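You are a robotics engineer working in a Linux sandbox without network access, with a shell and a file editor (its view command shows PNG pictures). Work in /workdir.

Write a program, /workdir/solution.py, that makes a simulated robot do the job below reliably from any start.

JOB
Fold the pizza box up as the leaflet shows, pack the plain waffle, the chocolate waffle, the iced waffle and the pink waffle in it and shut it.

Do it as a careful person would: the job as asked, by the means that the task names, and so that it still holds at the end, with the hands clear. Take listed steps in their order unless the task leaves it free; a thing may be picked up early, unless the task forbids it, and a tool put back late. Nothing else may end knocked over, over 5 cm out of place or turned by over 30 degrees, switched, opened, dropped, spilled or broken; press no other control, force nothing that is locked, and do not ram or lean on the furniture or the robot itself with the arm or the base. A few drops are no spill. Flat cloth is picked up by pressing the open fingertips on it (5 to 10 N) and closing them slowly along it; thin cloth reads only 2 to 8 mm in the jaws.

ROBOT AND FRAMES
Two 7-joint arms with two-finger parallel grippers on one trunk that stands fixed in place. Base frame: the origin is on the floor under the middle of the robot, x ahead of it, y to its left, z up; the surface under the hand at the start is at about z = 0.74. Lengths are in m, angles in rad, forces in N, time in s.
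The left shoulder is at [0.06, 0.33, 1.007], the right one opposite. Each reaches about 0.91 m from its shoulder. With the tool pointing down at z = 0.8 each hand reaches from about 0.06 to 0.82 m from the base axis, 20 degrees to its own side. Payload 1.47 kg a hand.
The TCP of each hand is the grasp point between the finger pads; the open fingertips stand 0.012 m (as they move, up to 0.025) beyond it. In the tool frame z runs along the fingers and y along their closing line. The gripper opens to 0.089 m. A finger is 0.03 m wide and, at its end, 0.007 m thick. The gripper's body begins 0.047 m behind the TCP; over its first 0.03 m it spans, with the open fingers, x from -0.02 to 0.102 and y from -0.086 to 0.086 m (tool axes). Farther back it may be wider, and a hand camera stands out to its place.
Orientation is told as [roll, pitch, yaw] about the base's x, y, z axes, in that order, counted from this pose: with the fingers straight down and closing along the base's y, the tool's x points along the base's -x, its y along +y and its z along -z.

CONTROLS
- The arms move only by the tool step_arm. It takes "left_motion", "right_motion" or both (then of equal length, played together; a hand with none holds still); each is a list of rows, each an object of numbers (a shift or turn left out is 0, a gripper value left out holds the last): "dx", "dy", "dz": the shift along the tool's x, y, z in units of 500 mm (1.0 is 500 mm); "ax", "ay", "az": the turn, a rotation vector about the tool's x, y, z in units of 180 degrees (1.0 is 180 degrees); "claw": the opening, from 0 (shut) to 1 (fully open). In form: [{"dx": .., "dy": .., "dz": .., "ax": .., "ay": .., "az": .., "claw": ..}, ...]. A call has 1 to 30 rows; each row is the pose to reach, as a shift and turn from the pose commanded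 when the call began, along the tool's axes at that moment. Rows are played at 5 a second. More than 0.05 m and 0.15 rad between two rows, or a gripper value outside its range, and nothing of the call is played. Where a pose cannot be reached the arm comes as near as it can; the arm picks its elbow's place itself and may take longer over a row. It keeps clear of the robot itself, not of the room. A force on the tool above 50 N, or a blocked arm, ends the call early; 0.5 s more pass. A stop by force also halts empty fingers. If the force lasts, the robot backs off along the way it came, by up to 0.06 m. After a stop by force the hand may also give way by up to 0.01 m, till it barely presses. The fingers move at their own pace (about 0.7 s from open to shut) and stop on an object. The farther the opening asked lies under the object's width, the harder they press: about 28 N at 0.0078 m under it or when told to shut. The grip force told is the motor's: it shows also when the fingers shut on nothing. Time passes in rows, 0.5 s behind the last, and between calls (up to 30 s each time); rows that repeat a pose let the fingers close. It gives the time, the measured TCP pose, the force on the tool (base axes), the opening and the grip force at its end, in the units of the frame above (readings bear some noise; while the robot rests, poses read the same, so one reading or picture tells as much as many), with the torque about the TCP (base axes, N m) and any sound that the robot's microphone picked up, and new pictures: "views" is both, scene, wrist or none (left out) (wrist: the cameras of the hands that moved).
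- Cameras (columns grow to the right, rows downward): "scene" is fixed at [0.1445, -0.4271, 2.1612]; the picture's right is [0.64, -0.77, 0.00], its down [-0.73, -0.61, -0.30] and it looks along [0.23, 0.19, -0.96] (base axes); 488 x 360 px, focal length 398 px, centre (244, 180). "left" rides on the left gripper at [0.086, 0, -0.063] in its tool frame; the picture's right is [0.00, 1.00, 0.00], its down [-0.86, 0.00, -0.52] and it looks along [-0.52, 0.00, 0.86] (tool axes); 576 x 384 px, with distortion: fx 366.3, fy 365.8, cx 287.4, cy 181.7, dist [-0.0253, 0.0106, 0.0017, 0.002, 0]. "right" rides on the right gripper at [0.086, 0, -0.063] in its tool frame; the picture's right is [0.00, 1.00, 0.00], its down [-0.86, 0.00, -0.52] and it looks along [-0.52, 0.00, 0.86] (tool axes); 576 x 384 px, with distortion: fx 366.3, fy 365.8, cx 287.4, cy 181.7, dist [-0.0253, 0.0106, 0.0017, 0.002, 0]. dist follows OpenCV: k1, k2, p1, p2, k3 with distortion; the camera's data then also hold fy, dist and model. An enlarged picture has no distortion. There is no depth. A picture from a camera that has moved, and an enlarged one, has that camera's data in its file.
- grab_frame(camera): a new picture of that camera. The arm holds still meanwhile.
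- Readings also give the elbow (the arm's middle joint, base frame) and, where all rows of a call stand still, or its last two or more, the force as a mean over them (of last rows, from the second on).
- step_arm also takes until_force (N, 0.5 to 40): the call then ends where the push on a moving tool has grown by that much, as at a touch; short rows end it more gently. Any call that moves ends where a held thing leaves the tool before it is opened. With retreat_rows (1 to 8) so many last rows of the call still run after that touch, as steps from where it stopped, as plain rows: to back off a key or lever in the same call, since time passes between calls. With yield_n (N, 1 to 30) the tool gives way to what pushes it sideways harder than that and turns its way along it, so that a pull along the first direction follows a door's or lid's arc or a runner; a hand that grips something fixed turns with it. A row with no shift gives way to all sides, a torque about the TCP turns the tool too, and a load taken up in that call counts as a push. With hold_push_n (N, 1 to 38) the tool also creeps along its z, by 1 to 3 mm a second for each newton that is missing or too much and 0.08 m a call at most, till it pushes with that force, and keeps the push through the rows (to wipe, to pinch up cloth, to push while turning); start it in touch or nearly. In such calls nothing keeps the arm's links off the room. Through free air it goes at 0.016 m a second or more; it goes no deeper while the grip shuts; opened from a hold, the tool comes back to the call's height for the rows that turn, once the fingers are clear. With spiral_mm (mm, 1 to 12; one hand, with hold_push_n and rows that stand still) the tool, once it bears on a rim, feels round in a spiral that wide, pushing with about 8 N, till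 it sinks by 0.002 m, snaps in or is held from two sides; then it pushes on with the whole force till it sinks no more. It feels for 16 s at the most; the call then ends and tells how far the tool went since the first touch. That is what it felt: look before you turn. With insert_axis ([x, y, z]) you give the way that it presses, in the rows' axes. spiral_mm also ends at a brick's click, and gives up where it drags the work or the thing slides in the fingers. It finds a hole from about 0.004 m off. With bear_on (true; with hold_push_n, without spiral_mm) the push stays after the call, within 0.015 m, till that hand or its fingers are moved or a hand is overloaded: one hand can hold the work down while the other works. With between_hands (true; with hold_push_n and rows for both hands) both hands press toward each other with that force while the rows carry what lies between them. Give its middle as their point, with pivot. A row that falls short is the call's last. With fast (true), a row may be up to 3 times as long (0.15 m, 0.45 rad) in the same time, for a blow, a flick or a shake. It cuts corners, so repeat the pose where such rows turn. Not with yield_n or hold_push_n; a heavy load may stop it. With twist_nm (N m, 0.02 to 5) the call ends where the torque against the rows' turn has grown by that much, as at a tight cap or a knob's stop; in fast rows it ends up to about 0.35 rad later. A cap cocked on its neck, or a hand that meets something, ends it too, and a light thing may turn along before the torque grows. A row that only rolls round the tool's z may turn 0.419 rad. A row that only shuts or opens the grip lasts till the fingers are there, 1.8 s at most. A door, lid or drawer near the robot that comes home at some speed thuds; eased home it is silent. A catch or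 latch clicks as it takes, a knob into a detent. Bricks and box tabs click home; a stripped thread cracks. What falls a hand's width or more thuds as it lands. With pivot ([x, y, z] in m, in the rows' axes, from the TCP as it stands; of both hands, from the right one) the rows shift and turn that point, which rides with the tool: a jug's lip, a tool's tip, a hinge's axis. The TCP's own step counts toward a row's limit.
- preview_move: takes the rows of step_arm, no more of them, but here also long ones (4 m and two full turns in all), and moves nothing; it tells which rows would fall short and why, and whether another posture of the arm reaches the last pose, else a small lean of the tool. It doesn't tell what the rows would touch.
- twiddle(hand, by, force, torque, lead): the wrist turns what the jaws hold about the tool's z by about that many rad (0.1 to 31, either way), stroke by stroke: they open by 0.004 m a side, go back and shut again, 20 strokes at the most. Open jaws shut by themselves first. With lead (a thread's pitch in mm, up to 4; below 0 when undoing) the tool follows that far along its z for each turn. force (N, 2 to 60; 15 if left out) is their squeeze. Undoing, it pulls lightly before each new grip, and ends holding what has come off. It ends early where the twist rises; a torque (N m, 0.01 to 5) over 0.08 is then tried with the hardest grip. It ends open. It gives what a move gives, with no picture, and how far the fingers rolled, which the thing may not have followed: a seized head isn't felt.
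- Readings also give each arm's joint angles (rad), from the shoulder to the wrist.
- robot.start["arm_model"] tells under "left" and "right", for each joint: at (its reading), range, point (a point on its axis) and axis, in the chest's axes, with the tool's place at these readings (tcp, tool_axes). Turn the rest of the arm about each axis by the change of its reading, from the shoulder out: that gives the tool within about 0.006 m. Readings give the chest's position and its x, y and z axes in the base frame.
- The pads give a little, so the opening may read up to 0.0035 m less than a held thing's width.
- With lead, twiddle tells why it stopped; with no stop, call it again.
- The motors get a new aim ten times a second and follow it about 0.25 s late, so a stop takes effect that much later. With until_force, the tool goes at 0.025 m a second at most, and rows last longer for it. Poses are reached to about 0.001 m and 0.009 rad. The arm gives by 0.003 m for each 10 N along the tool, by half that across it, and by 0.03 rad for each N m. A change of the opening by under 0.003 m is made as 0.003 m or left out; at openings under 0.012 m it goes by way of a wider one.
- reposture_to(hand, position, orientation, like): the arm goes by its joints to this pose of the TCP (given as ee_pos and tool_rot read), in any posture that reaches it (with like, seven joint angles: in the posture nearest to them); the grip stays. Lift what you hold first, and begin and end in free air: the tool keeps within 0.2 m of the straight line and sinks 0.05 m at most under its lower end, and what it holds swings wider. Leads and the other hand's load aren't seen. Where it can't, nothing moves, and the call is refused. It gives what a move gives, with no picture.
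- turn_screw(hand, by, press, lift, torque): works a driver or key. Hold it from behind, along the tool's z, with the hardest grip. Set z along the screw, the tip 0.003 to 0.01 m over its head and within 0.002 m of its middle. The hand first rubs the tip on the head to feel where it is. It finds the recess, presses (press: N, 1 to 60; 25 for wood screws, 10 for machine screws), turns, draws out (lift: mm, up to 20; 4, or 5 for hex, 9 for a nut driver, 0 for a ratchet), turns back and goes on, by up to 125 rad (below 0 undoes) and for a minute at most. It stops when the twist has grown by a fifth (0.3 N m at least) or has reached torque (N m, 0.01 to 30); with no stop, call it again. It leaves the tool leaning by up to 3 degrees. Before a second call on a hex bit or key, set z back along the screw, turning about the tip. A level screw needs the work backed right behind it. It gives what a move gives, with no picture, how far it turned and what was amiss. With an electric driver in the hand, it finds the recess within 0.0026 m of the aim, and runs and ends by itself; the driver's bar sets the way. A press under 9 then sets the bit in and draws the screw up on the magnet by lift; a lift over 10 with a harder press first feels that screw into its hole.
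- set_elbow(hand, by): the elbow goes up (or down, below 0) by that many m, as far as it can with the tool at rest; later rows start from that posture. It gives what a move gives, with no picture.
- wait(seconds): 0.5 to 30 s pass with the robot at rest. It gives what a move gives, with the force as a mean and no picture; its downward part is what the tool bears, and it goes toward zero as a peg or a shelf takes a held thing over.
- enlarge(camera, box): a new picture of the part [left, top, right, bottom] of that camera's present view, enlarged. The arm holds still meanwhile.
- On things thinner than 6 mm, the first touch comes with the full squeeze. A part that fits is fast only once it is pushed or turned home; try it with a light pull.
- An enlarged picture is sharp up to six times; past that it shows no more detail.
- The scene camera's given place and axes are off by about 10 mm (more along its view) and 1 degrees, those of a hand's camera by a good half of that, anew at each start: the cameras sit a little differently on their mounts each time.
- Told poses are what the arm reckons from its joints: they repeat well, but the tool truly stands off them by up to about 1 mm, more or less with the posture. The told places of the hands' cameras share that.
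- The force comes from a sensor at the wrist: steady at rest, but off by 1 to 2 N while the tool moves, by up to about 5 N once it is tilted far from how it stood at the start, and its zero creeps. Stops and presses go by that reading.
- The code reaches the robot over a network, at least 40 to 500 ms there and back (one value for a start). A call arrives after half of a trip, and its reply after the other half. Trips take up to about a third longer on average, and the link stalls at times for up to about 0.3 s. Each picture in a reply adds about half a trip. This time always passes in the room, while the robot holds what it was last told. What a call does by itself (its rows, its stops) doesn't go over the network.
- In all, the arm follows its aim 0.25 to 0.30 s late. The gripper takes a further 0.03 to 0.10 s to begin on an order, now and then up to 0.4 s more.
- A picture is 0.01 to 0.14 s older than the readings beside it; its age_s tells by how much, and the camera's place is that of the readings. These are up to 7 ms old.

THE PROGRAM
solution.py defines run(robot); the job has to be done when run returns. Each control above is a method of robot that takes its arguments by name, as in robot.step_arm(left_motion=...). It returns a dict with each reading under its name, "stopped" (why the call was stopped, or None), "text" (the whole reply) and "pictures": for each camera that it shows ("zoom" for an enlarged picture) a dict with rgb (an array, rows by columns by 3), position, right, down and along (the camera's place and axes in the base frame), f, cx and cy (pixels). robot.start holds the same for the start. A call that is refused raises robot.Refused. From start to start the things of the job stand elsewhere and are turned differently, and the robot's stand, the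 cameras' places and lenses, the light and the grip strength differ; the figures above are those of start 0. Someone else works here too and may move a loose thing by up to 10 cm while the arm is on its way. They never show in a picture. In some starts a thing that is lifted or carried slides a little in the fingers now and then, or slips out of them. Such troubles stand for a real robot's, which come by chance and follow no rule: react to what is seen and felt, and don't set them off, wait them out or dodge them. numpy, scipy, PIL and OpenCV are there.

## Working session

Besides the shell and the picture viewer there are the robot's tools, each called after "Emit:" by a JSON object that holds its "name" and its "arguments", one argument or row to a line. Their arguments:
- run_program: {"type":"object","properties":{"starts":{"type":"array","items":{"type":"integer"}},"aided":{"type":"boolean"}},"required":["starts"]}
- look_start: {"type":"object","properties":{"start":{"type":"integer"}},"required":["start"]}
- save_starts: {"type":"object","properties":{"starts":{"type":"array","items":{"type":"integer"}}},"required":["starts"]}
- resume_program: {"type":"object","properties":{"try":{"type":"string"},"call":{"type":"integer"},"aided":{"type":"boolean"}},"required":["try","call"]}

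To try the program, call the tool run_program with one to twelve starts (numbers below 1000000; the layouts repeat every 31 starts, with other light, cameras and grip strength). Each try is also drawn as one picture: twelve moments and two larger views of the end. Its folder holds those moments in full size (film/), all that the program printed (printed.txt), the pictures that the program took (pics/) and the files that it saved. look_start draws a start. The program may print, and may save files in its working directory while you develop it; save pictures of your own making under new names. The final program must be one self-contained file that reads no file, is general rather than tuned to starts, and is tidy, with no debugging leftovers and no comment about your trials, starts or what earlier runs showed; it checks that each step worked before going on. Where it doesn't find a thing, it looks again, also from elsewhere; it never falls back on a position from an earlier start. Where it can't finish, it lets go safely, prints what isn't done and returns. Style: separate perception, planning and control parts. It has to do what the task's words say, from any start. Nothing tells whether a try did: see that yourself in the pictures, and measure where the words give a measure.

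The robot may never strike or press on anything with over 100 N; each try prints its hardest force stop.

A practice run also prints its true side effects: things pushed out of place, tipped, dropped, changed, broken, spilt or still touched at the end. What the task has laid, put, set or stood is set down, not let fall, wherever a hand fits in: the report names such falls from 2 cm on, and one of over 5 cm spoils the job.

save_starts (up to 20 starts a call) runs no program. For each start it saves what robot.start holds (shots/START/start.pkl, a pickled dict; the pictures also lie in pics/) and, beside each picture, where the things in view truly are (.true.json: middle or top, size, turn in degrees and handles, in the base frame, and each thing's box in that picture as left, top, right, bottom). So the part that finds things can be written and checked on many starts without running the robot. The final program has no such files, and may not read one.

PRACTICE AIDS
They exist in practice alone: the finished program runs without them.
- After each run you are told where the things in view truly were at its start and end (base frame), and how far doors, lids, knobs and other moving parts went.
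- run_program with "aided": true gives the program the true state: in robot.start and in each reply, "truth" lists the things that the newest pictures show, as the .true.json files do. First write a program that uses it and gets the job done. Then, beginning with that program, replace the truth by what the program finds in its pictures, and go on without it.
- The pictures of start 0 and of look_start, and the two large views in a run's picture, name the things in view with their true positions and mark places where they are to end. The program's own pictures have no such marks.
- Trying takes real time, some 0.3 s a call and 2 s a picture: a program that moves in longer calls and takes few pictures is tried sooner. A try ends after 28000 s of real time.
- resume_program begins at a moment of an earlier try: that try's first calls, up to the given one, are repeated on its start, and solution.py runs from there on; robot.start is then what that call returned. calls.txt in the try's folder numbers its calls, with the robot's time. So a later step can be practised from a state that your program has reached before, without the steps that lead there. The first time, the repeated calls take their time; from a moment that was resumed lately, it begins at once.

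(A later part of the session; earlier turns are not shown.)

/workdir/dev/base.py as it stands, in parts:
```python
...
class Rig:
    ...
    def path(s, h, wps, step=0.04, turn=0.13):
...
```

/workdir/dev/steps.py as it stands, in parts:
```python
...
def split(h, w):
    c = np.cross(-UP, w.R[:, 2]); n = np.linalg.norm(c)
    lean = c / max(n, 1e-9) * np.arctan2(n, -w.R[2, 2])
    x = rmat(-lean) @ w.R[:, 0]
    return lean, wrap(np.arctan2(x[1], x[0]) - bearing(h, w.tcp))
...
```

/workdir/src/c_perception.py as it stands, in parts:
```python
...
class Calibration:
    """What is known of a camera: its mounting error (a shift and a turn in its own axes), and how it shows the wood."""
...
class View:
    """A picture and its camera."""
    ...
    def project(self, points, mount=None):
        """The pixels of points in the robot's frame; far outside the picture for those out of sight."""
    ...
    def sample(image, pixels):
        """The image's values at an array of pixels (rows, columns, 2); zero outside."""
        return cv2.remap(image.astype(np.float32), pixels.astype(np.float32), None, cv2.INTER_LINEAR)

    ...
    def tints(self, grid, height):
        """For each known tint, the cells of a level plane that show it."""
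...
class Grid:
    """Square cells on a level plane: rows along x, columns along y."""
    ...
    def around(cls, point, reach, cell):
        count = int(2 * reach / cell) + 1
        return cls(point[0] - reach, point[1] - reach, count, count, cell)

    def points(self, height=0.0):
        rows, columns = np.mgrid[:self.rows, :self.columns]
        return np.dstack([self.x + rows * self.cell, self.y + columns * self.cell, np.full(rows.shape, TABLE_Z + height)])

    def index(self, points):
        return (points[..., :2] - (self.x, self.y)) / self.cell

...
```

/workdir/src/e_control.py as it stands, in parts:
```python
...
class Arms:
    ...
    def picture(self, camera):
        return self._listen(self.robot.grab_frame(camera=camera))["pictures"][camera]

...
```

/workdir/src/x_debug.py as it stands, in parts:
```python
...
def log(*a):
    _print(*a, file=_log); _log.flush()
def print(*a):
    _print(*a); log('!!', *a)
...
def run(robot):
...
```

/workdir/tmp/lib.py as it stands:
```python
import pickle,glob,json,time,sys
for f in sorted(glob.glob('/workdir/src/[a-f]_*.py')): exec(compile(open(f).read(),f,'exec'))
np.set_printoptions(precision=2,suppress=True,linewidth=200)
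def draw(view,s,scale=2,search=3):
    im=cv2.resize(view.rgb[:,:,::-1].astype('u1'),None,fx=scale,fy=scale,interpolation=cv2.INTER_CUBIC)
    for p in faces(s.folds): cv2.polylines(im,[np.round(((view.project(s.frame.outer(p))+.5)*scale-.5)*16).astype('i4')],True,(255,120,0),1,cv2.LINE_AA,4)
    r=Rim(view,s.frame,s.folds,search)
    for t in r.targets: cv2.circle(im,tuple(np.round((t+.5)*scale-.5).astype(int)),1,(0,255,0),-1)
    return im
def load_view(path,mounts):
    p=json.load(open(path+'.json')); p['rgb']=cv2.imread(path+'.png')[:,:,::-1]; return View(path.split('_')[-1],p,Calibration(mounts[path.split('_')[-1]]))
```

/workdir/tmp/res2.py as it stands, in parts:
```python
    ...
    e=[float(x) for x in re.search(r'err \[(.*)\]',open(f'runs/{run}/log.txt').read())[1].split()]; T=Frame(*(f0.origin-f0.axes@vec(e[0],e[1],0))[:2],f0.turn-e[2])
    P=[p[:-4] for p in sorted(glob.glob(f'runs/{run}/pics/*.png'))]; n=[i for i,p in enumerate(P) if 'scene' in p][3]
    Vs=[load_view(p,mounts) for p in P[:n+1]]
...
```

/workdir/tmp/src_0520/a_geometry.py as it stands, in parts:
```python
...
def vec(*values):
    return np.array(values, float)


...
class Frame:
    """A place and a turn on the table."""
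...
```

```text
truly, at the end (base frame, m): pizza box middle [0.5, -0.063, 0.741], turned -180.0 degrees; plain waffle middle [0.543, -0.029, 0.752], turned 90.0 degrees; pizza box inside top [0.5, -0.064, 0.743], turned -180.0 degrees; chocolate waffle middle [0.457, -0.102, 0.752], turned 91.0 degrees; iced waffle middle [0.544, -0.102, 0.752], turned 90.0 degrees; pink waffle middle [0.458, -0.027, 0.752], turned 90.0 degrees; pizza box lid flap middle [0.5, -0.393, 0.883], turned to 47.7 degrees (shut 90.0, open 0.0); pizza box right lid wing middle [0.405, -0.294, 0.832], turned to 96.1 degrees (shut 90.0, open 0.0); pizza box lid middle [0.5, -0.3, 0.814], turned to 1.6 degrees (shut 90.0, open 0.0); pizza box left lid wing middle [0.594, -0.294, 0.832], turned to 98.6 degrees (shut 90.0, open 0.0); waffle board middle [0.587, 0.356, 0.744], turned 77.0 degrees; pizza box back wall middle [0.5, -0.191, 0.753], turned to 27.9 degrees (shut 90.0, open 0.0); pizza box right back ear middle [0.425, -0.167, 0.766], turned to 88.4 degrees (shut 90.0, open 0.0); pizza box left back ear middle [0.574, -0.167, 0.766], turned to 87.7 degrees (shut 90.0, open 0.0)
truly, parts that move: pizza box right side turns from 90 (shut) to 0 (open) degrees: 0 at the start, 0 to 161.7 on the way, 89.8 at the end; pizza box right back ear turns from 90 (shut) to 0 (open) degrees: 0 at the start, -78.9 to 171.4 on the way, 88.4 at the end; pizza box back wall turns from 90 (shut) to 0 (open) degrees: -0 at the start, -0 to 89.4 on the way, 27.9 at the end; pizza box right front ear turns from 90 (shut) to 0 (open) degrees: -0 at the start, -78.9 to 166 on the way, 89.6 at the end; pizza box front wall turns from 90 (shut) to 0 (open) degrees: -0 at the start, -0 to 90.6 on the way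, 89.4 at the end; pizza box wall top turns from 90 (shut) to 0 (open) degrees: 0 at the start, 0 to 96.4 on the way, 85.8 at the end; pizza box left side turns from 90 (shut) to 0 (open) degrees: 0 at the start, 0 to 161.5 on the way, 89.8 at the end; pizza box right lid wing turns from 90 (shut) to 0 (open) degrees: 0 at the start, 0 to 172 on the way, 96.1 at the end
trying again: the iced waffle isn't in the fingers
trying again: the pink waffle isn't in the fingers
not done: not all the waffles are packed

start 1036: the program ran to its end; ended at 990 s after 454 calls; force stops 0; side effects: none; picture: runs/076_start1036/film.png
truly, at the start (base frame, m): pizza box middle [0.59, -0.16, 0.741], turned 155.0 degrees; plain waffle middle [0.808, 0.105, 0.757], turned -8.0 degrees; pizza box inside top [0.59, -0.162, 0.743], turned 155.0 degrees; chocolate waffle middle [0.721, 0.121, 0.757], turned -13.0 degrees; iced waffle middle [0.831, 0.228, 0.757], turned -15.0 degrees; pink waffle middle [0.745, 0.244, 0.757], turned -9.0 degrees; pizza box right back ear middle [0.421, -0.224, 0.741], turned to 0.0 degrees (shut 90.0, open 0.0); pizza box right side middle [0.477, -0.106, 0.741], turned to 0.0 degrees (shut 90.0, open 0.0); pizza box back wall middle [0.534, -0.278, 0.741], turned to -0.0 degrees (shut 90.0, open 0.0); pizza box right lid wing middle [0.374, -0.345, 0.741], turned to 0.0 degrees (shut 90.0, open 0.0); pizza box lid middle [0.48, -0.392, 0.741], turned to 0.0 degrees (shut 90.0, open 0.0); pizza box right front ear middle [0.534, 0.013, 0.741], turned to 0.0 degrees (shut 90.0, open 0.0); pizza box left back ear middle [0.648, -0.332, 0.741], turned to 0.0 degrees (shut 90.0, open 0.0); pizza box front wall middle [0.647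, -0.042, 0.741], turned to -0.0 degrees (shut 90.0, open 0.0); pizza box left side middle [0.704, -0.214, 0.741], turned to 0.0 degrees (shut 90.0, open 0.0); pizza box wall top middle [0.658, -0.018, 0.741], turned to -0.0 degrees (shut 90.0, open 0.0)
truly, at the end (base frame, m): pizza box middle [0.519, -0.04, 0.741], turned -180.0 degrees; plain waffle middle [0.562, -0.006, 0.752], turned -90.0 degrees; pizza box inside top [0.519, -0.042, 0.743], turned -180.0 degrees; chocolate waffle middle [0.474, -0.079, 0.752], turned 90.0 degrees; iced waffle middle [0.474, -0.006, 0.752], turned -90.0 degrees; pink waffle middle [0.563, -0.078, 0.752], turned 90.0 degrees; pizza box lid flap middle [0.521, -0.376, 0.873], turned to 48.2 degrees (shut 90.0, open 0.0); pizza box right lid wing middle [0.426, -0.276, 0.828], turned to 96.1 degrees (shut 90.0, open 0.0); pizza box lid middle [0.521, -0.28, 0.809], turned to -1.1 degrees (shut 90.0, open 0.0); pizza box left lid wing middle [0.615, -0.274, 0.827], turned to 98.7 degrees (shut 90.0, open 0.0); pizza box back wall middle [0.52, -0.168, 0.753], turned to 27.7 degrees (shut 90.0, open 0.0); pizza box right back ear middle [0.445, -0.145, 0.765], turned to 88.3 degrees (shut 90.0, open 0.0)
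truly, parts that move: pizza box right back ear turns from 90 (shut) to 0 (open) degrees: 0 at the start, -78.9 to 170.8 on the way, 88.3 at the end; pizza box right side turns from 90 (shut) to 0 (open) degrees: 0 at the start, 0 to 161.5 on the way, 89.9 at the end; pizza box back wall turns from 90 (shut) to 0 (open) degrees: -0 at the start, -0.1 to 90.5 on the way, 27.7 at the end; pizza box right lid wing turns from 90 (shut) to 0 (open) degrees: 0 at the start, 0 to 172 on the way, 96.1 at the end; pizza box lid turns from 90 (shut) to 0 (open) degrees: 0 at the start, -2.1 to 12.9 on the way, -1.1 at the end; pizza box right front ear turns from 90 (shut) to 0 (open) degrees: 0 at the start, -78.9 to 170.2 on the way, 89.6 at the end; pizza box left back ear turns from 90 (shut) to 0 (open) degrees: 0 at the start, -78.9 to 168.8 on the way, 87.7 at the end; pizza box front wall turns from 90 (shut) to 0 (open) degrees: -0 at the start, -0 to 90.8 on the way, 89.4 at the end
trying again: the iced waffle isn't in the fingers
trying again: the iced waffle isn't in the fingers
trying again: the pink waffle isn't in the fingers
not done: not all the waffles are packed

start 1038: the program ran to its end; ended at 913 s after 421 calls; force stops 0; side effects: none; picture: runs/076_start1038/film.png
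truly, at the start (base frame, m): pizza box middle [0.642, -0.12, 0.741], turned -176.0 degrees; plain waffle middle [0.72, 0.236, 0.757], turned 94.0 degrees; pizza box inside top [0.642, -0.122, 0.743], turned -176.0 degrees; chocolate waffle middle [0.721, 0.148, 0.757], turned 89.0 degrees; iced waffle middle [0.595, 0.234, 0.757], turned 87.0 degrees; pink waffle middle [0.596, 0.146, 0.757], turned 93.0 degrees; pizza box right side middle [0.517, -0.129, 0.741], turned to 0.0 degrees (shut 90.0, open 0.0); pizza box right back ear middle [0.527, -0.259, 0.741], turned to 0.0 degrees (shut 90.0, open 0.0); pizza box right front ear middle [0.507, 0.003, 0.741], turned to -0.0 degrees (shut 90.0, open 0.0); waffle board middle [0.658, 0.191, 0.744], turned 91.0 degrees; pizza box inner wall middle [0.628, 0.065, 0.741], turned to 0.0 degrees (shut 90.0, open 0.0); pizza box back wall middle [0.652, -0.25, 0.741], turned to -0.0 degrees (shut 90.0, open 0.0); pizza box right lid wing middle [0.547, -0.388, 0.741], turned to 0.0 degrees (shut 90.0, open 0.0); pizza box wall top middle [0.63, 0.038, 0.741], turned to 0.0 degrees (shut 90.0, open 0.0); pizza box front wall middle [0.632, 0.011, 0.741], turned to -0.0 degrees (shut 90.0, open 0.0); pizza box lid middle [0.662, -0.375, 0.741], turned to 0.0 degrees (shut 90.0, open 0.0)
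truly, at the end (base frame, m): pizza box middle [0.504, -0.052, 0.741], turned -173.0 degrees; pizza box inside top [0.504, -0.054, 0.743], turned -173.0 degrees; pizza box back wall middle [0.518, -0.159, 0.766], turned to 87.4 degrees (shut 90.0, open 0.0)
truly, parts that move: pizza box right side turns from 90 (shut) to 0 (open) degrees: 0 at the start, 0 to 161.7 on the way, 89.5 at the end; pizza box right back ear turns from 90 (shut) to 0 (open) degrees: 0 at the start, -78.9 to 170.3 on the way, 89.4 at the end; pizza box right front ear turns from 90 (shut) to 0 (open) degrees: -0 at the start, -78.9 to 164.4 on the way, 89.6 at the end; pizza box inner wall turns from 90 (shut) to 0 (open) degrees: 0 at the start, 0 to 109.1 on the way, 95.4 at the end; pizza box back wall turns from 90 (shut) to 0 (open) degrees: -0 at the start, -0 to 90.5 on the way, 87.4 at the end; pizza box right lid wing turns from 90 (shut) to 0 (open) degrees: 0 at the start, 0 to 172 on the way, 95.3 at the end; pizza box wall top turns from 90 (shut) to 0 (open) degrees: 0 at the start, 0 to 97.7 on the way, 83.7 at the end; pizza box front wall turns from 90 (shut) to 0 (open) degrees: -0 at the start, -0 to 90.8 on the way, 89.4 at the end
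trying again: the plain waffle isn't in the fingers

start 1040: the program ran to its end; ended at 900 s after 419 calls; force stops 0; side effects: none; picture: runs/076_start1040/film.png
truly, at the start (base frame, m): pizza box middle [0.42, -0.226, 0.741], turned 159.0 degrees; plain waffle middle [0.571, 0.113, 0.757], turned -82.0 degrees; pizza box inside top [0.419, -0.228, 0.743], turned 159.0 degrees; chocolate waffle middle [0.563, 0.2, 0.757], turned -87.0 degrees; iced waffle middle [0.696, 0.124, 0.757], turned -89.0 degrees; pink waffle middle [0.688, 0.212, 0.757], turned -83.0 degrees; pizza box left side middle [0.537, -0.272, 0.741], turned to 0.0 degrees (shut 90.0, open 0.0); pizza box back wall middle [0.372, -0.348, 0.741], turned to -0.0 degrees (shut 90.0, open 0.0); pizza box front wall middle [0.467, -0.105, 0.741], turned to -0.0 degrees (shut 90.0, open 0.0); pizza box right side middle [0.303, -0.181, 0.741], turned to 0.0 degrees (shut 90.0, open 0.0); pizza box left back ear middle [0.489, -0.393, 0.741], turned to 0.0 degrees (shut 90.0, open 0.0); pizza box wall top middle [0.477, -0.079, 0.741], turned to 0.0 degrees (shut 90.0, open 0.0); pizza box left front ear middle [0.585, -0.149, 0.741], turned to -0.0 degrees (shut 90.0, open 0.0); pizza box right back ear middle [0.255, -0.302, 0.741], turned to 0.0 degrees (shut 90.0, open 0.0); pizza box inner wall middle [0.487, -0.054, 0.741], turned to 0.0 degrees (shut 90.0, open 0.0); pizza box right front ear middle [0.351, -0.057, 0.741], turned to -0.0 degrees (shut 90.0, open 0.0)
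truly, at the end (base frame, m): pizza box middle [0.352, 0.038, 0.741], turned -180.0 degrees; plain waffle middle [0.394, 0.072, 0.752], turned -90.0 degrees; pizza box inside top [0.352, 0.037, 0.743], turned -180.0 degrees; chocolate waffle middle [0.308, -0.002, 0.752], turned -90.0 degrees; iced waffle middle [0.307, 0.073, 0.752], turned -90.0 degrees; pink waffle middle [0.419, -0.001, 0.775], turned -90.0 degrees; pizza box lid flap middle [0.352, -0.289, 0.887], turned to 47.3 degrees (shut 90.0, open 0.0); pizza box left lid wing middle [0.447, -0.191, 0.834], turned to 97.5 degrees (shut 90.0, open 0.0); pizza box lid middle [0.352, -0.198, 0.816], turned to 3.1 degrees (shut 90.0, open 0.0); pizza box right lid wing middle [0.257, -0.191, 0.834], turned to 95.6 degrees (shut 90.0, open 0.0)
truly, parts that move: pizza box left side turns from 90 (shut) to 0 (open) degrees: 0 at the start, 0 to 161.8 on the way, 89.8 at the end; pizza box back wall turns from 90 (shut) to 0 (open) degrees: -0 at the start, -0.3 to 89 on the way, 27.7 at the end; pizza box front wall turns from 90 (shut) to 0 (open) degrees: -0 at the start, -0.1 to 90.5 on the way, 89.4 at the end; pizza box right side turns from 90 (shut) to 0 (open) degrees: 0 at the start, 0 to 162.1 on the way, 90.3 at the end; pizza box left back ear turns from 90 (shut) to 0 (open) degrees: 0 at the start, -78.9 to 168.9 on the way, 87.2 at the end; pizza box wall top turns from 90 (shut) to 0 (open) degrees: 0 at the start, 0 to 96.3 on the way, 86.6 at the end; pizza box left front ear turns from 90 (shut) to 0 (open) degrees: -0 at the start, -78.9 to 165.7 on the way, 89.6 at the end; pizza box right back ear turns from 90 (shut) to 0 (open) degrees: 0 at the start, -78.8 to 171 on the way, 88.3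 at the end
trying again: the pink waffle isn't where it was
not done: the pink waffle isn't to be seen

start 1044: the program ran to its end; ended at 1119 s after 497 calls; force stops 0; side effects: none; picture: runs/076_start1044/film.png
truly, at the start (base frame, m): pizza box middle [0.503, -0.113, 0.741], turned 180.0 degrees; plain waffle middle [0.554, 0.261, 0.757], turned 6.0 degrees; pizza box inside top [0.503, -0.115, 0.743], turned 180.0 degrees; chocolate waffle middle [0.466, 0.256, 0.757], turned 1.0 degrees; iced waffle middle [0.547, 0.386, 0.757], turned -1.0 degrees; pink waffle middle [0.459, 0.381, 0.757], turned 5.0 degrees; pizza box front wall middle [0.503, 0.018, 0.741], turned to -0.0 degrees (shut 90.0, open 0.0); pizza box right side middle [0.378, -0.113, 0.741], turned to 0.0 degrees (shut 90.0, open 0.0); pizza box right front ear middle [0.378, 0.02, 0.741], turned to -0.0 degrees (shut 90.0, open 0.0); pizza box wall top middle [0.503, 0.045, 0.741], turned to 0.0 degrees (shut 90.0, open 0.0); pizza box inner wall middle [0.503, 0.072, 0.741], turned to 0.0 degrees (shut 90.0, open 0.0); pizza box left side middle [0.629, -0.113, 0.741], turned to 0.0 degrees (shut 90.0, open 0.0); pizza box left front ear middle [0.629, 0.02, 0.741], turned to -0.0 degrees (shut 90.0, open 0.0); pizza box back wall middle [0.503, -0.244, 0.741], turned to -0.0 degrees (shut 90.0, open 0.0); pizza box right back ear middle [0.378, -0.243, 0.741], turned to 0.0 degrees (shut 90.0, open 0.0); waffle board middle [0.506, 0.321, 0.744], turned 3.0 degrees
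truly, at the end (base frame, m): pizza box middle [0.531, -0.022, 0.741], turned -180.0 degrees; plain waffle middle [0.576, 0.013, 0.752], turned 90.0 degrees; pizza box inside top [0.531, -0.024, 0.743], turned -180.0 degrees; chocolate waffle middle [0.489, -0.059, 0.752], turned 90.0 degrees; iced waffle middle [0.575, -0.058, 0.752], turned -90.0 degrees; pink waffle middle [0.488, 0.014, 0.752], turned 90.0 degrees; pizza box lid flap middle [0.532, -0.356, 0.876], turned to 48.0 degrees (shut 90.0, open 0.0); pizza box right lid wing middle [0.437, -0.256, 0.829], turned to 95.9 degrees (shut 90.0, open 0.0); pizza box lid middle [0.532, -0.261, 0.811], turned to -1.1 degrees (shut 90.0, open 0.0); pizza box left lid wing middle [0.626, -0.255, 0.829], turned to 99.0 degrees (shut 90.0, open 0.0); waffle board middle [0.506, 0.321, 0.744], turned 3.0 degrees
truly, parts that move: pizza box front wall turns from 90 (shut) to 0 (open) degrees: -0 at the start, -0 to 91.2 on the way, 89.4 at the end; pizza box right side turns from 90 (shut) to 0 (open) degrees: 0 at the start, 0 to 161.9 on the way, 90.2 at the end; pizza box right front ear turns from 90 (shut) to 0 (open) degrees: -0 at the start, -78.9 to 165.5 on the way, 89.6 at the end; pizza box wall top turns from 90 (shut) to 0 (open) degrees: 0 at the start, 0 to 96.6 on the way, 86.7 at the end; pizza box inner wall turns from 90 (shut) to 0 (open) degrees: 0 at the start, 0 to 108 on the way, 92.5 at the end; pizza box left side turns from 90 (shut) to 0 (open) degrees: 0 at the start, 0 to 161.5 on the way, 89.9 at the end; pizza box left front ear turns from 90 (shut) to 0 (open) degrees: -0 at the start, -78.9 to 165.8 on the way, 89.6 at the end; pizza box back wall turns from 90 (shut) to 0 (open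) degrees: -0 at the start, -0 to 90.5 on the way, 28.3 at the end
trying again: the iced waffle isn't in the fingers
trying again: the pink waffle isn't in the fingers
trying again: the pink waffle isn't where it was
trying again: the pink waffle isn't where it was
trying again: the pink waffle isn't where it was
trying again: the pink waffle isn't where it was
trying again: the pink waffle isn't where it was
trying again: the pink waffle isn't where it was
trying again: the pink waffle isn't where it was
trying again: the pink waffle isn't where it was
trying again: the pink waffle isn't where it was
trying again: the pink waffle isn't where it was
trying again: the pink waffle isn't where it was
trying again: the pink waffle isn't where it was
trying again: the pink waffle isn't where it was
trying again: the pink waffle isn't where it was
trying again: the pink waffle isn't where it was
not done: not all the waffles are packed

start 1045: the program ran to its end; ended at 830 s after 359 calls; force stops 1, the hardest at 50 N; side effects: none; picture: runs/076_start1045/film.png
truly, at the start (base frame, m): pizza box middle [0.625, -0.095, 0.741], turned 175.0 degrees; plain waffle middle [0.737, 0.297, 0.757], turned 69.0 degrees; pizza box inside top [0.624, -0.096, 0.743], turned 175.0 degrees; chocolate waffle middle [0.702, 0.217, 0.757], turned 64.0 degrees; iced waffle middle [0.623, 0.347, 0.757], turned 62.0 degrees; pink waffle middle [0.587, 0.267, 0.757], turned 68.0 degrees; pizza box right side middle [0.499, -0.085, 0.741], turned to 0.0 degrees (shut 90.0, open 0.0); pizza box right back ear middle [0.489, -0.214, 0.741], turned to 0.0 degrees (shut 90.0, open 0.0); pizza box right front ear middle [0.51, 0.047, 0.741], turned to -0.0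 degrees (shut 90.0, open 0.0); pizza box back wall middle [0.614, -0.225, 0.741], turned to -0.0 degrees (shut 90.0, open 0.0); pizza box right lid wing middle [0.488, -0.344, 0.741], turned to 0.0 degrees (shut 90.0, open 0.0); pizza box front wall middle [0.635, 0.036, 0.741], turned to -0.0 degrees (shut 90.0, open 0.0); pizza box lid middle [0.604, -0.35, 0.741], turned to 0.0 degrees (shut 90.0, open 0.0); pizza box wall top middle [0.637, 0.063, 0.741], turned to 0.0 degrees (shut 90.0, open 0.0); pizza box inner wall middle [0.64, 0.09, 0.741], turned to 0.0 degrees (shut 90.0, open 0.0); pizza box left side middle [0.75, -0.105, 0.741], turned to 0.0 degrees (shut 90.0, open 0.0)
truly, at the end (base frame, m): pizza box middle [0.502, -0.066, 0.741], turned -165.0 degrees; plain waffle middle [0.737, 0.297, 0.757], turned 69.0 degrees; pizza box inside top [0.502, -0.067, 0.743], turned -165.0 degrees; chocolate waffle middle [0.702, 0.217, 0.757], turned 64.0 degrees; iced waffle middle [0.623, 0.347, 0.757], turned 62.0 degrees; pink waffle middle [0.587, 0.267, 0.757], turned 68.0 degrees; pizza box lid flap middle [0.587, -0.39, 0.874], turned to 48.4 degrees (shut 90.0, open 0.0); pizza box right lid wing middle [0.469, -0.316, 0.828], turned to 96.5 degrees (shut 90.0, open 0.0); pizza box lid middle [0.563, -0.298, 0.81], turned to -1.1 degrees (shut 90.0, open 0.0); pizza box left lid wing middle [0.652, -0.269, 0.828], turned to 98.9 degrees (shut 90.0, open 0.0); pizza box right back ear middle [0.456, -0.185, 0.766], turned to 88.4 degrees (shut 90.0, open 0.0); waffle board middle [0.662, 0.282, 0.744], turned 66.0 degrees; pizza box back wall middle [0.534, -0.189, 0.753], turned to 27.9 degrees (shut 90.0, open 0.0)
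truly, parts that move: pizza box right side turns from 90 (shut) to 0 (open) degrees: 0 at the start, 0 to 161.7 on the way, 89.6 at the end; pizza box right back ear turns from 90 (shut) to 0 (open) degrees: 0 at the start, -78.9 to 170.4 on the way, 88.4 at the end; pizza box right front ear turns from 90 (shut) to 0 (open) degrees: -0 at the start, -78.9 to 163.2 on the way, 89.6 at the end; pizza box back wall turns from 90 (shut) to 0 (open) degrees: -0 at the start, -0 to 90.5 on the way, 27.9 at the end; pizza box right lid wing turns from 90 (shut) to 0 (open) degrees: 0 at the start, 0 to 172 on the way, 96.5 at the end; pizza box front wall turns from 90 (shut) to 0 (open) degrees: -0 at the start, -0 to 90.6 on the way, 89.4 at the end; pizza box lid turns from 90 (shut) to 0 (open) degrees: 0 at the start, -3.5 to 13.6 on the way, -1.1 at the end; pizza box wall top turns from 90 (shut) to 0 (open) degrees: 0 at the start, 0 to 96.3 on the way, 86.6 at the end
trying again: a move fell short: stopped in row 13 (right hand): the force on the tool passed its limit at 50 N (the readings are from after the stop); the commanded pose is now the measured one
not done: the lid won't fold

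start 1049: the program ran to its end; ended at 944 s after 424 calls; force stops 0; side effects: none; picture: runs/076_start1049/film.png
truly, at the start (base frame, m): pizza box middle [0.523, -0.247, 0.741], turned -164.0 degrees; plain waffle middle [0.533, 0.082, 0.757], turned -10.0 degrees; pizza box inside top [0.524, -0.248, 0.743], turned -164.0 degrees; chocolate waffle middle [0.447, 0.101, 0.757], turned -15.0 degrees; iced waffle middle [0.56, 0.204, 0.757], turned -17.0 degrees; pink waffle middle [0.475, 0.223, 0.757], turned -11.0 degrees; pizza box right front ear middle [0.367, -0.153, 0.741], turned to -0.0 degrees (shut 90.0, open 0.0); pizza box front wall middle [0.488, -0.121, 0.741], turned to -0.0 degrees (shut 90.0, open 0.0); pizza box wall top middle [0.481, -0.094, 0.741], turned to 0.0 degrees (shut 90.0, open 0.0); pizza box inner wall middle [0.474, -0.068, 0.741], turned to 0.0 degrees (shut 90.0, open 0.0); pizza box right side middle [0.402, -0.28, 0.741], turned to 0.0 degrees (shut 90.0, open 0.0); waffle board middle [0.504, 0.152, 0.744], turned -13.0 degrees; pizza box left front ear middle [0.609, -0.086, 0.741], turned to -0.0 degrees (shut 90.0, open 0.0); pizza box left side middle [0.644, -0.213, 0.741], turned to 0.0 degrees (shut 90.0, open 0.0); pizza box right back ear middle [0.437, -0.406, 0.741], turned to 0.0 degrees (shut 90.0, open 0.0); pizza box back wall middle [0.558, -0.373, 0.741], turned to -0.0 degrees (shut 90.0, open 0.0)
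truly, at the end (base frame, m): pizza box middle [0.455, -0.153, 0.741], turned 173.0 degrees; pizza box inside top [0.455, -0.155, 0.743], turned 173.0 degrees; pizza box back wall middle [0.442, -0.26, 0.766], turned to 87.5 degrees (shut 90.0, open 0.0); pizza box lid middle [0.454, -0.16, 0.787], turned to 93.6 degrees (shut 90.0, open 0.0); pizza box left lid wing middle [0.549, -0.168, 0.769], turned to 97.3 degrees (shut 90.0, open 0.0); pizza box left side middle [0.556, -0.165, 0.766], turned to 89.8 degrees (shut 90.0, open 0.0); pizza box right lid wing middle [0.36, -0.146, 0.769], turned to 95.3 degrees (shut 90.0, open 0.0)
truly, parts that move: pizza box right front ear turns from 90 (shut) to 0 (open) degrees: -0 at the start, -78.9 to 166.8 on the way, 89.6 at the end; pizza box front wall turns from 90 (shut) to 0 (open) degrees: -0 at the start, -0 to 90.8 on the way, 89.4 at the end; pizza box wall top turns from 90 (shut) to 0 (open) degrees: 0 at the start, 0 to 96.6 on the way, 86 at the end; pizza box inner wall turns from 90 (shut) to 0 (open) degrees: 0 at the start, 0 to 108.6 on the way, 93.2 at the end; pizza box right side turns from 90 (shut) to 0 (open) degrees: 0 at the start, 0 to 161.6 on the way, 90 at the end; pizza box left front ear turns from 90 (shut) to 0 (open) degrees: -0 at the start, -78.9 to 164.2 on the way, 89.6 at the end; pizza box left side turns from 90 (shut) to 0 (open) degrees: 0 at the start, 0 to 161.6 on the way, 89.8 at the end; pizza box right back ear turns from 90 (shut) to 0 (open) degrees: 0 at the start, -78.9 to 169.7 on the way, 89.4 at the end
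trying again: a move fell short: stopped in row 13 (left hand): the arm was blocked; the commanded pose is now the measured one
trying again: a finger met something beside the plain waffle

start 1050: the program ran to its end; ended at 1070 s after 468 calls; force stops 1, the hardest at 50 N; side effects: none; picture: runs/076_start1050/film.png
truly, at the start (base frame, m): pizza box middle [0.426, -0.229, 0.741], turned -173.0 degrees; plain waffle middle [0.554, 0.193, 0.757], turned 113.0 degrees; pizza box inside top [0.426, -0.231, 0.743], turned -173.0 degrees; chocolate waffle middle [0.585, 0.111, 0.757], turned 108.0 degrees; iced waffle middle [0.437, 0.15, 0.757], turned 106.0 degrees; pink waffle middle [0.467, 0.067, 0.757], turned 112.0 degrees; pizza box left back ear middle [0.565, -0.344, 0.741], turned to 0.0 degrees (shut 90.0, open 0.0); pizza box leaflet middle [0.793, -0.348, 0.873], turned -80.0 degrees; pizza box left side middle [0.551, -0.215, 0.741], turned to 0.0 degrees (shut 90.0, open 0.0); pizza box back wall middle [0.441, -0.359, 0.741], turned to -0.0 degrees (shut 90.0, open 0.0); waffle board middle [0.511, 0.13, 0.744], turned 110.0 degrees; pizza box left lid wing middle [0.57, -0.474, 0.741], turned to 0.0 degrees (shut 90.0, open 0.0); pizza box lid middle [0.455, -0.484, 0.741], turned to 0.0 degrees (shut 90.0, open 0.0); pizza box left front ear middle [0.535, -0.083, 0.741], turned to -0.0 degrees (shut 90.0, open 0.0); pizza box inner wall middle [0.405, -0.045, 0.741], turned to 0.0 degrees (shut 90.0, open 0.0); pizza box wall top middle [0.408, -0.072, 0.741], turned to 0.0 degrees (shut 90.0, open 0.0)
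truly, at the end (base frame, m): pizza box middle [0.462, -0.162, 0.741], turned 166.0 degrees; plain waffle middle [0.554, 0.193, 0.757], turned 113.0 degrees; pizza box inside top [0.461, -0.163, 0.743], turned 166.0 degrees; chocolate waffle middle [0.585, 0.111, 0.757], turned 108.0 degrees; iced waffle middle [0.437, 0.15, 0.757], turned 106.0 degrees; pink waffle middle [0.467, 0.067, 0.757], turned 112.0 degrees; pizza box lid flap middle [0.384, -0.479, 0.889], turned to 47.6 degrees (shut 90.0, open 0.0); pizza box left lid wing middle [0.499, -0.407, 0.834], turned to 98.0 degrees (shut 90.0, open 0.0); pizza box lid middle [0.405, -0.391, 0.816], turned to 4.5 degrees (shut 90.0, open 0.0); pizza box right lid wing middle [0.315, -0.362, 0.834], turned to 96.7 degrees (shut 90.0, open 0.0); pizza box left back ear middle [0.509, -0.281, 0.766], turned to 87.1 degrees (shut 90.0, open 0.0); pizza box back wall middle [0.431, -0.286, 0.752], turned to 27.0 degrees (shut 90.0, open 0.0); pizza box right back ear middle [0.365, -0.245, 0.765], turned to 88.3 degrees (shut 90.0, open 0.0); pizza box left side middle [0.56, -0.186, 0.766], turned to 89.8 degrees (shut 90.0, open 0.0); pizza box leaflet middle [0.793, -0.348, 0.873], turned -80.0 degrees
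truly, parts that move: pizza box left back ear turns from 90 (shut) to 0 (open) degrees: 0 at the start, -78.9 to 168.5 on the way, 87.1 at the end; pizza box left side turns from 90 (shut) to 0 (open) degrees: 0 at the start, 0 to 161.6 on the way, 89.8 at the end; pizza box back wall turns from 90 (shut) to 0 (open) degrees: -0 at the start, -0.1 to 86.8 on the way, 27 at the end; pizza box left lid wing turns from 90 (shut) to 0 (open) degrees: 0 at the start, 0 to 172 on the way, 98 at the end; pizza box lid turns from 90 (shut) to 0 (open) degrees: 0 at the start, 0 to 23 on the way, 4.5 at the end; pizza box left front ear turns from 90 (shut) to 0 (open) degrees: -0 at the start, -78.9 to 166.5 on the way, 89.6 at the end; pizza box inner wall turns from 90 (shut) to 0 (open) degrees: 0 at the start, 0 to 108 on the way, 92.5 at the end; pizza box wall top turns from 90 (shut) to 0 (open) degrees: 0 at the start, 0 to 96.6 on the way, 86.6 at the end
trying again: a move fell short: stopped in row 6 (right hand): the force on the tool passed its limit at 50 N (the readings are from after the stop); the commanded pose is now the measured one
trying again: the hand can't get at the plain waffle
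trying again: the hand can't get at the plain waffle
trying again: the hand can't get at the plain waffle
trying again: the hand can't get at the plain waffle
trying again: the hand can't get at the plain waffle
trying again: the hand can't get at the plain waffle
trying again: the hand can't get at the plain waffle
trying again: the hand can't get at the plain waffle
trying again: the hand can't get at the plain waffle
trying again: the hand can't get at the plain waffle
trying again: the hand can't get at the plain waffle
trying again: the hand can't get at the plain waffle
trying again: the hand can't get at the plain waffle
trying again: the hand can't get at the plain waffle
trying again: the hand can't get at the plain waffle
trying again: the hand can't get at the plain waffle
trying again: the hand can't get at the plain waffle
trying again: the hand can't get at the plain waffle
trying again: the hand can't get at the plain waffle
trying again: the hand can't get at the plain waffle
not done: not all the waffles are packed

start 1053: the program ran to its end; ended at 818 s after 373 calls; force stops 0; side effects: none; picture: runs/076_start1053/film.png
truly, at the start (base frame, m): pizza box middle [0.46, -0.209, 0.741], turned -179.0 degrees; plain waffle middle [0.736, 0.215, 0.757], turned 87.0 degrees; pizza box inside top [0.46, -0.211, 0.743], turned -179.0 degrees; chocolate waffle middle [0.726, 0.127, 0.757], turned 82.0 degrees; iced waffle middle [0.611, 0.228, 0.757], turned 80.0 degrees; pink waffle middle [0.602, 0.141, 0.757], turned 86.0 degrees; pizza box left side middle [0.585, -0.207, 0.741], turned to 0.0 degrees (shut 90.0, open 0.0); pizza box left back ear middle [0.588, -0.337, 0.741], turned to 0.0 degrees (shut 90.0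, open 0.0); pizza box back wall middle [0.462, -0.34, 0.741], turned to -0.0 degrees (shut 90.0, open 0.0); pizza box left front ear middle [0.582, -0.074, 0.741], turned to -0.0 degrees (shut 90.0, open 0.0); pizza box front wall middle [0.457, -0.078, 0.741], turned to -0.0 degrees (shut 90.0, open 0.0); pizza box right side middle [0.334, -0.212, 0.741], turned to 0.0 degrees (shut 90.0, open 0.0); pizza box right back ear middle [0.337, -0.342, 0.741], turned to 0.0 degrees (shut 90.0, open 0.0); pizza box left lid wing middle [0.581, -0.466, 0.741], turned to 0.0 degrees (shut 90.0, open 0.0); pizza box lid middle [0.465, -0.465, 0.741], turned to 0.0 degrees (shut 90.0, open 0.0); pizza box wall top middle [0.456, -0.051, 0.741], turned to 0.0 degrees (shut 90.0, open 0.0)
truly, at the end (base frame, m): pizza box middle [0.435, -0.036, 0.741], turned -173.0 degrees; pizza box inside top [0.435, -0.038, 0.743], turned -173.0 degrees; pizza box back wall middle [0.449, -0.143, 0.766], turned to 87.4 degrees (shut 90.0, open 0.0)
truly, parts that move: pizza box left side turns from 90 (shut) to 0 (open) degrees: 0 at the start, 0 to 161.4 on the way, 89.9 at the end; pizza box left back ear turns from 90 (shut) to 0 (open) degrees: 0 at the start, -78.9 to 169.9 on the way, 89.4 at the end; pizza box back wall turns from 90 (shut) to 0 (open) degrees: -0 at the start, -0.1 to 90.5 on the way, 87.4 at the end; pizza box left front ear turns from 90 (shut) to 0 (open) degrees: -0 at the start, -78.9 to 166 on the way, 89.6 at the end; pizza box front wall turns from 90 (shut) to 0 (open) degrees: -0 at the start, -0 to 90.7 on the way, 89.4 at the end; pizza box right side turns from 90 (shut) to 0 (open) degrees: 0 at the start, 0 to 161.9 on the way, 90.3 at the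 end; pizza box right back ear turns from 90 (shut) to 0 (open) degrees: 0 at the start, -78.9 to 170.9 on the way, 89.4 at the end; pizza box left lid wing turns from 90 (shut) to 0 (open) degrees: 0 at the start, 0 to 172 on the way, 97.1 at the end
```

```bash
cd /workdir && awk '/^== 12/,0' runs/076_start1030/log.txt | grep -v " fit " | cut -c1-190 | head -40; echo; awk '/^== 12/,0' runs/076_start1029/log.txt | grep -v " fit " | cut -c1-190 | sed -n 14,26p
```

```text
== 12 call 257 t=590 BW=28
  #261 spot plain [659. 388.  79.] 8.0 in box [160.3 451. ] err [ 0.2 -1.   0. ] [0.658, 0.388, 0.757] 0
  #261 spot chocolate [638. 303.  74.] 8.0 in box [139.1 366.1] err [0. 0. 0.] [0.638, 0.303, 0.757] 0
  #261 spot iced [538. 417.  72.] 8.0 in box [ 39.4 480.4] err [-0.6 -1.3  0. ] [0.537, 0.418, 0.757] 0
  #261 spot pink [517. 332.  79.] 8.0 in box [ 18.2 395.5] err [ 0.2 -1.   1. ] [0.516, 0.332, 0.757] 0
  #264 spot plain [659. 389.  79.] 8.0 in box [160.3 452. ] err [ 1.2 -0.8  0. ] [0.658, 0.388, 0.757] 0
  take plain 0 -1 False [44.  34.5  0. ]
   gap 47.0 0.048 3.1
  #275 spot plain [542.9 -28.9  90. ] 3.0 in box [43.  33.9] err [0.1 0.1 0. ] [0.543, -0.029, 0.752] 0
  #278 spot chocolate [638. 303.  75.] 8.0 in box [139.1 365.5] err [0. 0. 1.] [0.638, 0.303, 0.757] 0
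  take chocolate 0 -1 False [-44.  -38.5   0. ]
   gap 47.0 0.0476 2.7
  #289 spot chocolate [ 457.1 -101.6   90. ] 3.0 in box [-43.1 -37.8] err [ 0.4 -0.1 -1. ] [0.457, -0.102, 0.752] 0
  #292 spot iced [537. 418.  72.] 8.0 in box [ 38.4 481.5] err [0. 0. 0.] [0.537, 0.418, 0.757] 0
  take iced 0 -1 False [ 44.  -38.5   0. ]
   gap 47.0 0.048 2.7
  #303 spot iced [ 530.3 -102.    90. ] 3.0 in box [ 30.4 -39. ] err [-0.  14.7  0. ] [0.545, -0.102, 0.752] 0
  #306 spot iced [ 544.3 -102.    90. ] 3.0 in box [ 44.4 -39.1] err [-0.   0.7  0. ] [0.545, -0.102, 0.752] 0
  #309 spot iced [ 545.3 -102.    90. ] 3.0 in box [ 45.4 -39.1] err [-0.  -0.3  0. ] [0.545, -0.102, 0.752] 0
  take iced 0 -1 False [ 44.  -38.5   0. ]
   #313 note: stopped in row 6 (left hand): the held thing left the tool; the commanded pose is now the measured one
!! trying again: the iced waffle isn't in the fingers
  #321 spot iced [ 544.3 -103.1   90. ] 3.0 in box [ 44.4 -40.1] err [-0.1 -0.3 -1. ] [0.544, -0.103, 0.752] 0
  #321 spot pink [0.516, 0.332, 0.757] 0
  #323 spot pink [517. 332.  78.] 8.0 in box [ 18.5 395.2] err [ 0.2 -1.   0. ] [0.516, 0.332, 0.757] 0
  #326 spot iced [ 530.3 -102.1   90. ] 3.0 in box [ 30.4 -39. ] err [ 1.1 13.7 -1. ] [0.544, -0.103, 0.752] 0
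  #329 spot iced [ 544.3 -102.1   90. ] 3.0 in box [ 44.4 -39.1] err [ 0.9 -0.3 -1. ] [0.544, -0.103, 0.752] 0
  #332 spot iced [ 530.3 -103.1   90. ] 3.0 in box [ 30.4 -40. ] err [ 0.1 13.7 -1. ] [0.544, -0.103, 0.752] 0
  #335 spot iced [ 544.3 -102.1   90. ] 3.0 in box [ 44.4 -39.1] err [ 0.9 -0.3 -1. ] [0.544, -0.103, 0.752] 0
  #338 spot iced [ 530.3 -102.1   90. ] 3.0 in box [ 30.4 -39. ] err [ 1.1 13.7 -1. ] [0.544, -0.103, 0.752] 0
  #341 spot iced [ 544.3 -103.1   90. ] 3.0 in box [ 44.4 -40.1] err [-0.1 -0.3 -1. ] [0.544, -0.103, 0.752] 0
  #344 spot iced [ 530.3 -102.1   90. ] 3.0 in box [ 30.4 -39. ] err [ 1.1 13.7 -1. ] [0.544, -0.103, 0.752] 0
  #347 spot iced [ 543.3 -102.1   90. ] 3.0 in box [ 43.4 -39. ] err [ 0.9  0.7 -1. ] [0.544, -0.103, 0.752] 0
  #350 spot iced [ 529.3 -103.1   90. ] 3.0 in box [ 29.4 -40. ] err [ 0.1 14.7 -1. ] [0.544, -0.103, 0.752] 0
  #353 spot iced [ 544.3 -102.1   90. ] 3.0 in box [ 44.4 -39.1] err [ 0.9 -0.3 -1. ] [0.544, -0.103, 0.752] 0
  #356 spot iced [ 530.3 -103.1   90. ] 3.0 in box [ 30.4 -40. ] err [ 0.1 13.7 -1. ] [0.544, -0.103, 0.752] 0
  #359 spot iced [ 544.3 -102.1   90. ] 3.0 in box [ 44.4 -39.1] err [ 0.9 -0.3 -1. ] [0.544, -0.103, 0.752] 0
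  #362 spot iced [ 544.3 -102.1   90. ] 3.0 in box [ 44.4 -39.1] err [ 0.9 -0.3 -1. ] [0.544, -0.103, 0.752] 0
  take iced 0 -1 False [ 44.  -38.5   0. ]
   gap 47.0 0.048 2.5

  #408 spot iced [689. 109. 298.] 8.0 in box [106.8 302.2] err [-1.3  1.8  0. ] [0.688, 0.107, 0.757] 0
  take iced 10 1 False [ 44.  -38.5   0. ]
   gap 47.0 0.0476 2.1
  #419 spot iced [ 515.5 -195.3   76. ] 3.0 in box [ 14.5 -36.1] err [ -1.5 -27.9   1. ] [0.542, -0.204, 0.752] 0
  #422 spot iced [ 515.5 -195.3   76. ] 3.0 in box [ 14.5 -36.1] err [ -1.5 -27.9   1. ] [0.542, -0.204, 0.752] 0
  take iced 10 -1 False [ 44.  -38.5   0. ]
   gap 47.0 0.048 2.1
  #433 spot iced [0.566, -0.211, 0.775] 40
!! trying again: the iced waffle isn't where it was
  #440 spot iced [0.566, -0.211, 0.775] 40
  #440 spot pink [0.641, 0.182, 0.757] 0
  #442 spot iced [0.566, -0.211, 0.775] 40
  #442 spot pink [642. 183. 304.] 8.0 in box [ 42.9 361.3] err [-0.3  1.4  0. ] [0.641, 0.182, 0.757] 0
```

```bash
cd /workdir && ls runs/076_start1030/pics | grep png | tail -62 | head -12 | tr '\n' ' '; cat tmp/wdata.py | head -40; cat tmp/w9.py; cat tmp/mont.py | head -20
```

```text
141_left.png 144_left.png 148_left.png 170_left.png 173_right.png 177_right.png 186_right.png 188_right.png 192_right.png 202_right.png 204_right.png 208_right.png exec(open('tmp/lib.py').read())
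import re
def tw(t): return Frame(t['centre'][0]*1000,t['centre'][1]*1000,t['yaw']), t['centre'][2]*1000-749.5
CASES=[]
for d in sorted(glob.glob('runs/075_*')):
    seen=set()
    for e in pickle.load(open(d+'/data.pkl','rb')):
        CASES.append(dict(run=d[-3:],n=e['n'],name=e['name'],view=(e['pic'],e['mounts']),near=e['near'],reach=e['reach'],floor=e['floor'],box=Frame(*e['box']),T={n:tw(t) for n,t in e['T'].items()},walls=False))
def from_run(run):
    st=pickle.load(open(f'runs/{run}/state_12.pkl','rb')); L=open(f'runs/{run}/log.txt').read(); L=L[L.index('== 12'):]
    ns=sorted({int(n) for n in re.findall(r'#(\d+) spot',L)}); pics=sorted(glob.glob(f'runs/{run}/pics/*_left.png'))
    first=[p for p in pics if int(p.split('/')[-1][:3])>st['n']+25]
    box=[float(x) for x in re.findall(r'fit right \[([^\]]*)\]',L)[0].split()]
    for n,p in zip(ns,first):
        pic=json.load(open(p[:-4]+'.json')); pic['rgb']=cv2.imread(p)[:,:,::-1]
        for name,c in re.findall(rf'#{n} spot (\w+) .*\[(0\.\d+, -?[\d.]+, [\d.]+)\]',L):
            c=vec(*eval(c))*1000; z=c[2]-749.5
            CASES.append(dict(run=run[-2:],n=n,name=name,view=(pic,st['mounts']),near=c*(1,1,0)+UP*740+vec(5,-5,0),reach=30 if z>40 else 220,floor=58 if z>40 else None,box=Frame(*box),T={name:(Frame(*c[:2],None),z)},walls=True,file=p))
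from_run('074_start0'); from_run('074_start9')
WOOD={}
for c in CASES:
    cal=Calibration(c['view'][1]['left'],*([WOOD[c['run']]] if c['run'] in WOOD else [])); View('left',c['view'][0],cal); WOOD[c['run']]=cal.wood_colour; c['view']=(c['view'][0],cal)
exec(open('tmp/wdata.py').read())
from multiprocessing import Pool
cv2.setNumThreads(1)
def one(i):
    c=CASES[i]; v=View('left',*c['view']); f,z=c['T'][c['name']]; box=c['box'] if c['walls'] else Frame(-1000,0,0)
    floor=c['floor'] if c['floor']!=58 else z
    if floor is None and not c['walls'] and abs(z-3)<2: floor=3
    w=find_waffle(v,c['name'],c['near'],min(c['reach'],160),box,floor)
    vis=in_sight(v,f.origin+UP*(z+19)+Frame(0,0,f.turn or 0).outer(rectangle(40,60))-vec(0,0,740),box).mean()*(np.abs(f.origin-c['near']).max()<min(c['reach'],160)+20)
    e=None if not w else (np.hypot(w.frame.x-f.x,w.frame.y-f.y),0 if f.turn is None else abs(wrap(w.frame.turn-f.turn,180)))
    return (c['run'],c['n'],c['name'],'hand' if c['floor']==58 else 'hover' if c['reach']==30 else 'find',vis,np.array(SCORES),e)
t0=time.time(); R=Pool(2).map(one,range(len(CASES)),4); print(time.time()-t0); pickle.dump(R,open('tmp/w9.pkl','wb'))
for kind in ('find','hover','hand'):
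    G=[r for r in R if r[3]==kind and r[6] and r[6][0]<6]; S=np.array([r[5] for r in G]); E=np.array([r[6] for r in G])
    print(kind,len(G),'scores min',S.min(0),'p5',np.percentile(S,5,axis=0),'err max',E.max(0),'med',np.median(E,0))
    for r in R:
        if r[3]==kind and (r[6] and r[6][0]>=6 or not r[6] and r[4]>0.8): print('  ',r[:3],r[4],r[5],r[6] and np.round(r[6]))
    N=[r[5] for r in R if r[3]==kind and not r[6] and r[4]<=0.8]
    if N: print('  absent',len(N),[n.round(1).tolist() for n in N if n[1]*n[2]>0.5])
import pickle,json,numpy as np,cv2
ims=[]
for i in range(31):
    s=pickle.load(open(f'shots/{i}/start.pkl','rb'))
    im=s['pictures']['scene']['rgb'][:,:,::-1].copy()
    cv2.putText(im,str(i),(5,25),0,0.9,(0,255,0),2)
    ims.append(im)
ims+= [ims[0]*0]*5
for k in range(3):
    m=np.vstack([np.hstack(ims[k*12+r*4:k*12+r*4+4]) for r in range(3)])
    cv2.imwrite(f'tmp/m{k}.png',m)
for i in range(31):
    th={}
    for c in ['scene','left','right']:
        for t in json.load(open(f'shots/{i}/pics/000_{c}.true.json'))['things']: th[t['name']]=t
    s=pickle.load(open(f'shots/{i}/start.pkl','rb'))
    b=th.get('pizza box',{}); w=th.get('waffle board',{})
    print(i,b.get('centre'),b.get('size'),b.get('yaw'),'| board',w.get('centre'),w.get('size'),w.get('yaw'),th.get('plain waffle',{}).get('size'), th.get('pizza box inside',{}).get('size'), s['pictures']['scene']['position'])
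    if i==0: names=set(th)
    names|=set(th)
```

```bash
cd /workdir && ls runs/076_start1030/pics | grep png | tail -48 | head -16 | tr '\n' ' '; ls runs/076_start1029/pics | grep png | tail -16 | tr '\n' ' '; grep -c . runs/076_start1029/calls.txt; grep -n grab runs/076_start1029/calls.txt | tail -12 | cut -d: -f2 | cut -d' ' -f1 | tr '\n' ' '
```

```text
228_right.png 240_right.png 242_right.png 246_right.png 261_right.png 263_right.png 267_right.png 281_right.png 283_right.png 288_right.png 301_right.png 303_right.png 305_left.png 308_left.png 315_right.png 320_left.png 458_left.png 461_left.png 467_right.png 473_left.png 476_left.png 482_right.png 487_left.png 492_right.png 495_left.png 497_left.png 499_left.png 501_left.png 503_left.png 505_left.png 507_left.png 509_left.png 457
422 428 433 438 440 442 444 446 448 450 452 454 
```

```bash
cd /workdir && cat > tmp/wdata2.py <<'EOF'
exec(open('tmp/lib.py').read())
import re,os
def pics_of(run):
    P=sorted(glob.glob(f'{run}/pics/*.png'),key=lambda p:int(os.path.basename(p).split('_')[0])); P=[p[:-4] for p in P if not os.path.basename(p).startswith('000')]
    N=[int(l.split()[0]) for l in open(run+'/calls.txt') if 'grab_frame' in l]
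    return dict(zip(N[::-1],P[::-1]))
def cases(run):
    if not os.path.exists(run+'/state_12.pkl'): return []
    st=pickle.load(open(run+'/state_12.pkl','rb')); L=open(run+'/log.txt').read(); L=L[L.index('== 12'):].split('== 13')[0]; pics=pics_of(run); out=[]; box=Frame(*st['box']); prev=''; last={}; calls={int(l.split()[0]):l for l in open(run+'/calls.txt')}
    for l in L.splitlines():
        m=re.search(r'fit right \[([^\]]*)\]',l)
        if m: box=Frame(*map(float,m[1].split()))
        m=re.match(r'  #(\d+) spot (\w+) (?:\[([^\]]*)\] (\S+) in box .* err \[([^\]]*)\] )?\[(0\.\d+, -?[\d.]+, [\d.]+)\] (\d+)',l)
        if m:
            n=int(m[1]); c=vec(*eval(m[6]))*1000; turn=None
            if m[3]: turn=float(m[3].split()[2])-float(m[5].split()[2])
            z=json.load(open(pics[n]+'.json'))['position'][2]*1000-740
            out.append(dict(run=run[-4:],n=n,name=m[2],pic=pics[n],mount=st['mounts']['left'],wood=st['woods']['left'],box=box,T=Frame(c[0],c[1],turn),z=c[2]-749.5,tilt=int(m[7]),hover=z<230))
    return out
def view_of(c):
    p=json.load(open(c['pic']+'.json')); p['rgb']=cv2.imread(c['pic']+'.png')[:,:,::-1]; return View('left',p,Calibration(c['mount'],c['wood']))
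CASES=[c for r in sorted(glob.glob('runs/07[6-9]_*')+glob.glob('runs/0[89]*')) for c in cases(r)]
COL={"wood":(60,60,140),"plain":(0,200,255),"chocolate":(20,50,90),"iced":(255,255,255),"pink":(200,130,255),"board":(110,110,110),"card":(120,170,190),"finger":(0,0,0)}
def show(c):
    v=view_of(c); g=Grid.around(c['T'].origin,96,0.5); h=c['z']+19
    o=v.sample(v.rgb,v.project(g.points(h)))[:,:,::-1].astype('u1'); T=v.tints(Grid.around(c['T'].origin,96,2.),h-6); t=np.zeros((97,97,3),'u1')
    for k,m in T.items(): t[m]=COL[k]
    return np.hstack([v.rgb[:,:,::-1].astype('u1'),o[:384,:384],cv2.resize(t,(384,384),interpolation=0)])
EOF
cat > tmp/v2.py <<'EOF'
exec(open('tmp/wdata2.py').read())
K=[a.split(':') for a in sys.argv[1:]]
cv2.imwrite('tmp/o.png',np.vstack([show([c for c in CASES if c['run']==r and c['n']==int(n)][0]) for r,n in K]))
print(len(CASES))
EOF
python3 tmp/v2.py 1030:303 1029:419 1029:433
```

```text
303
```

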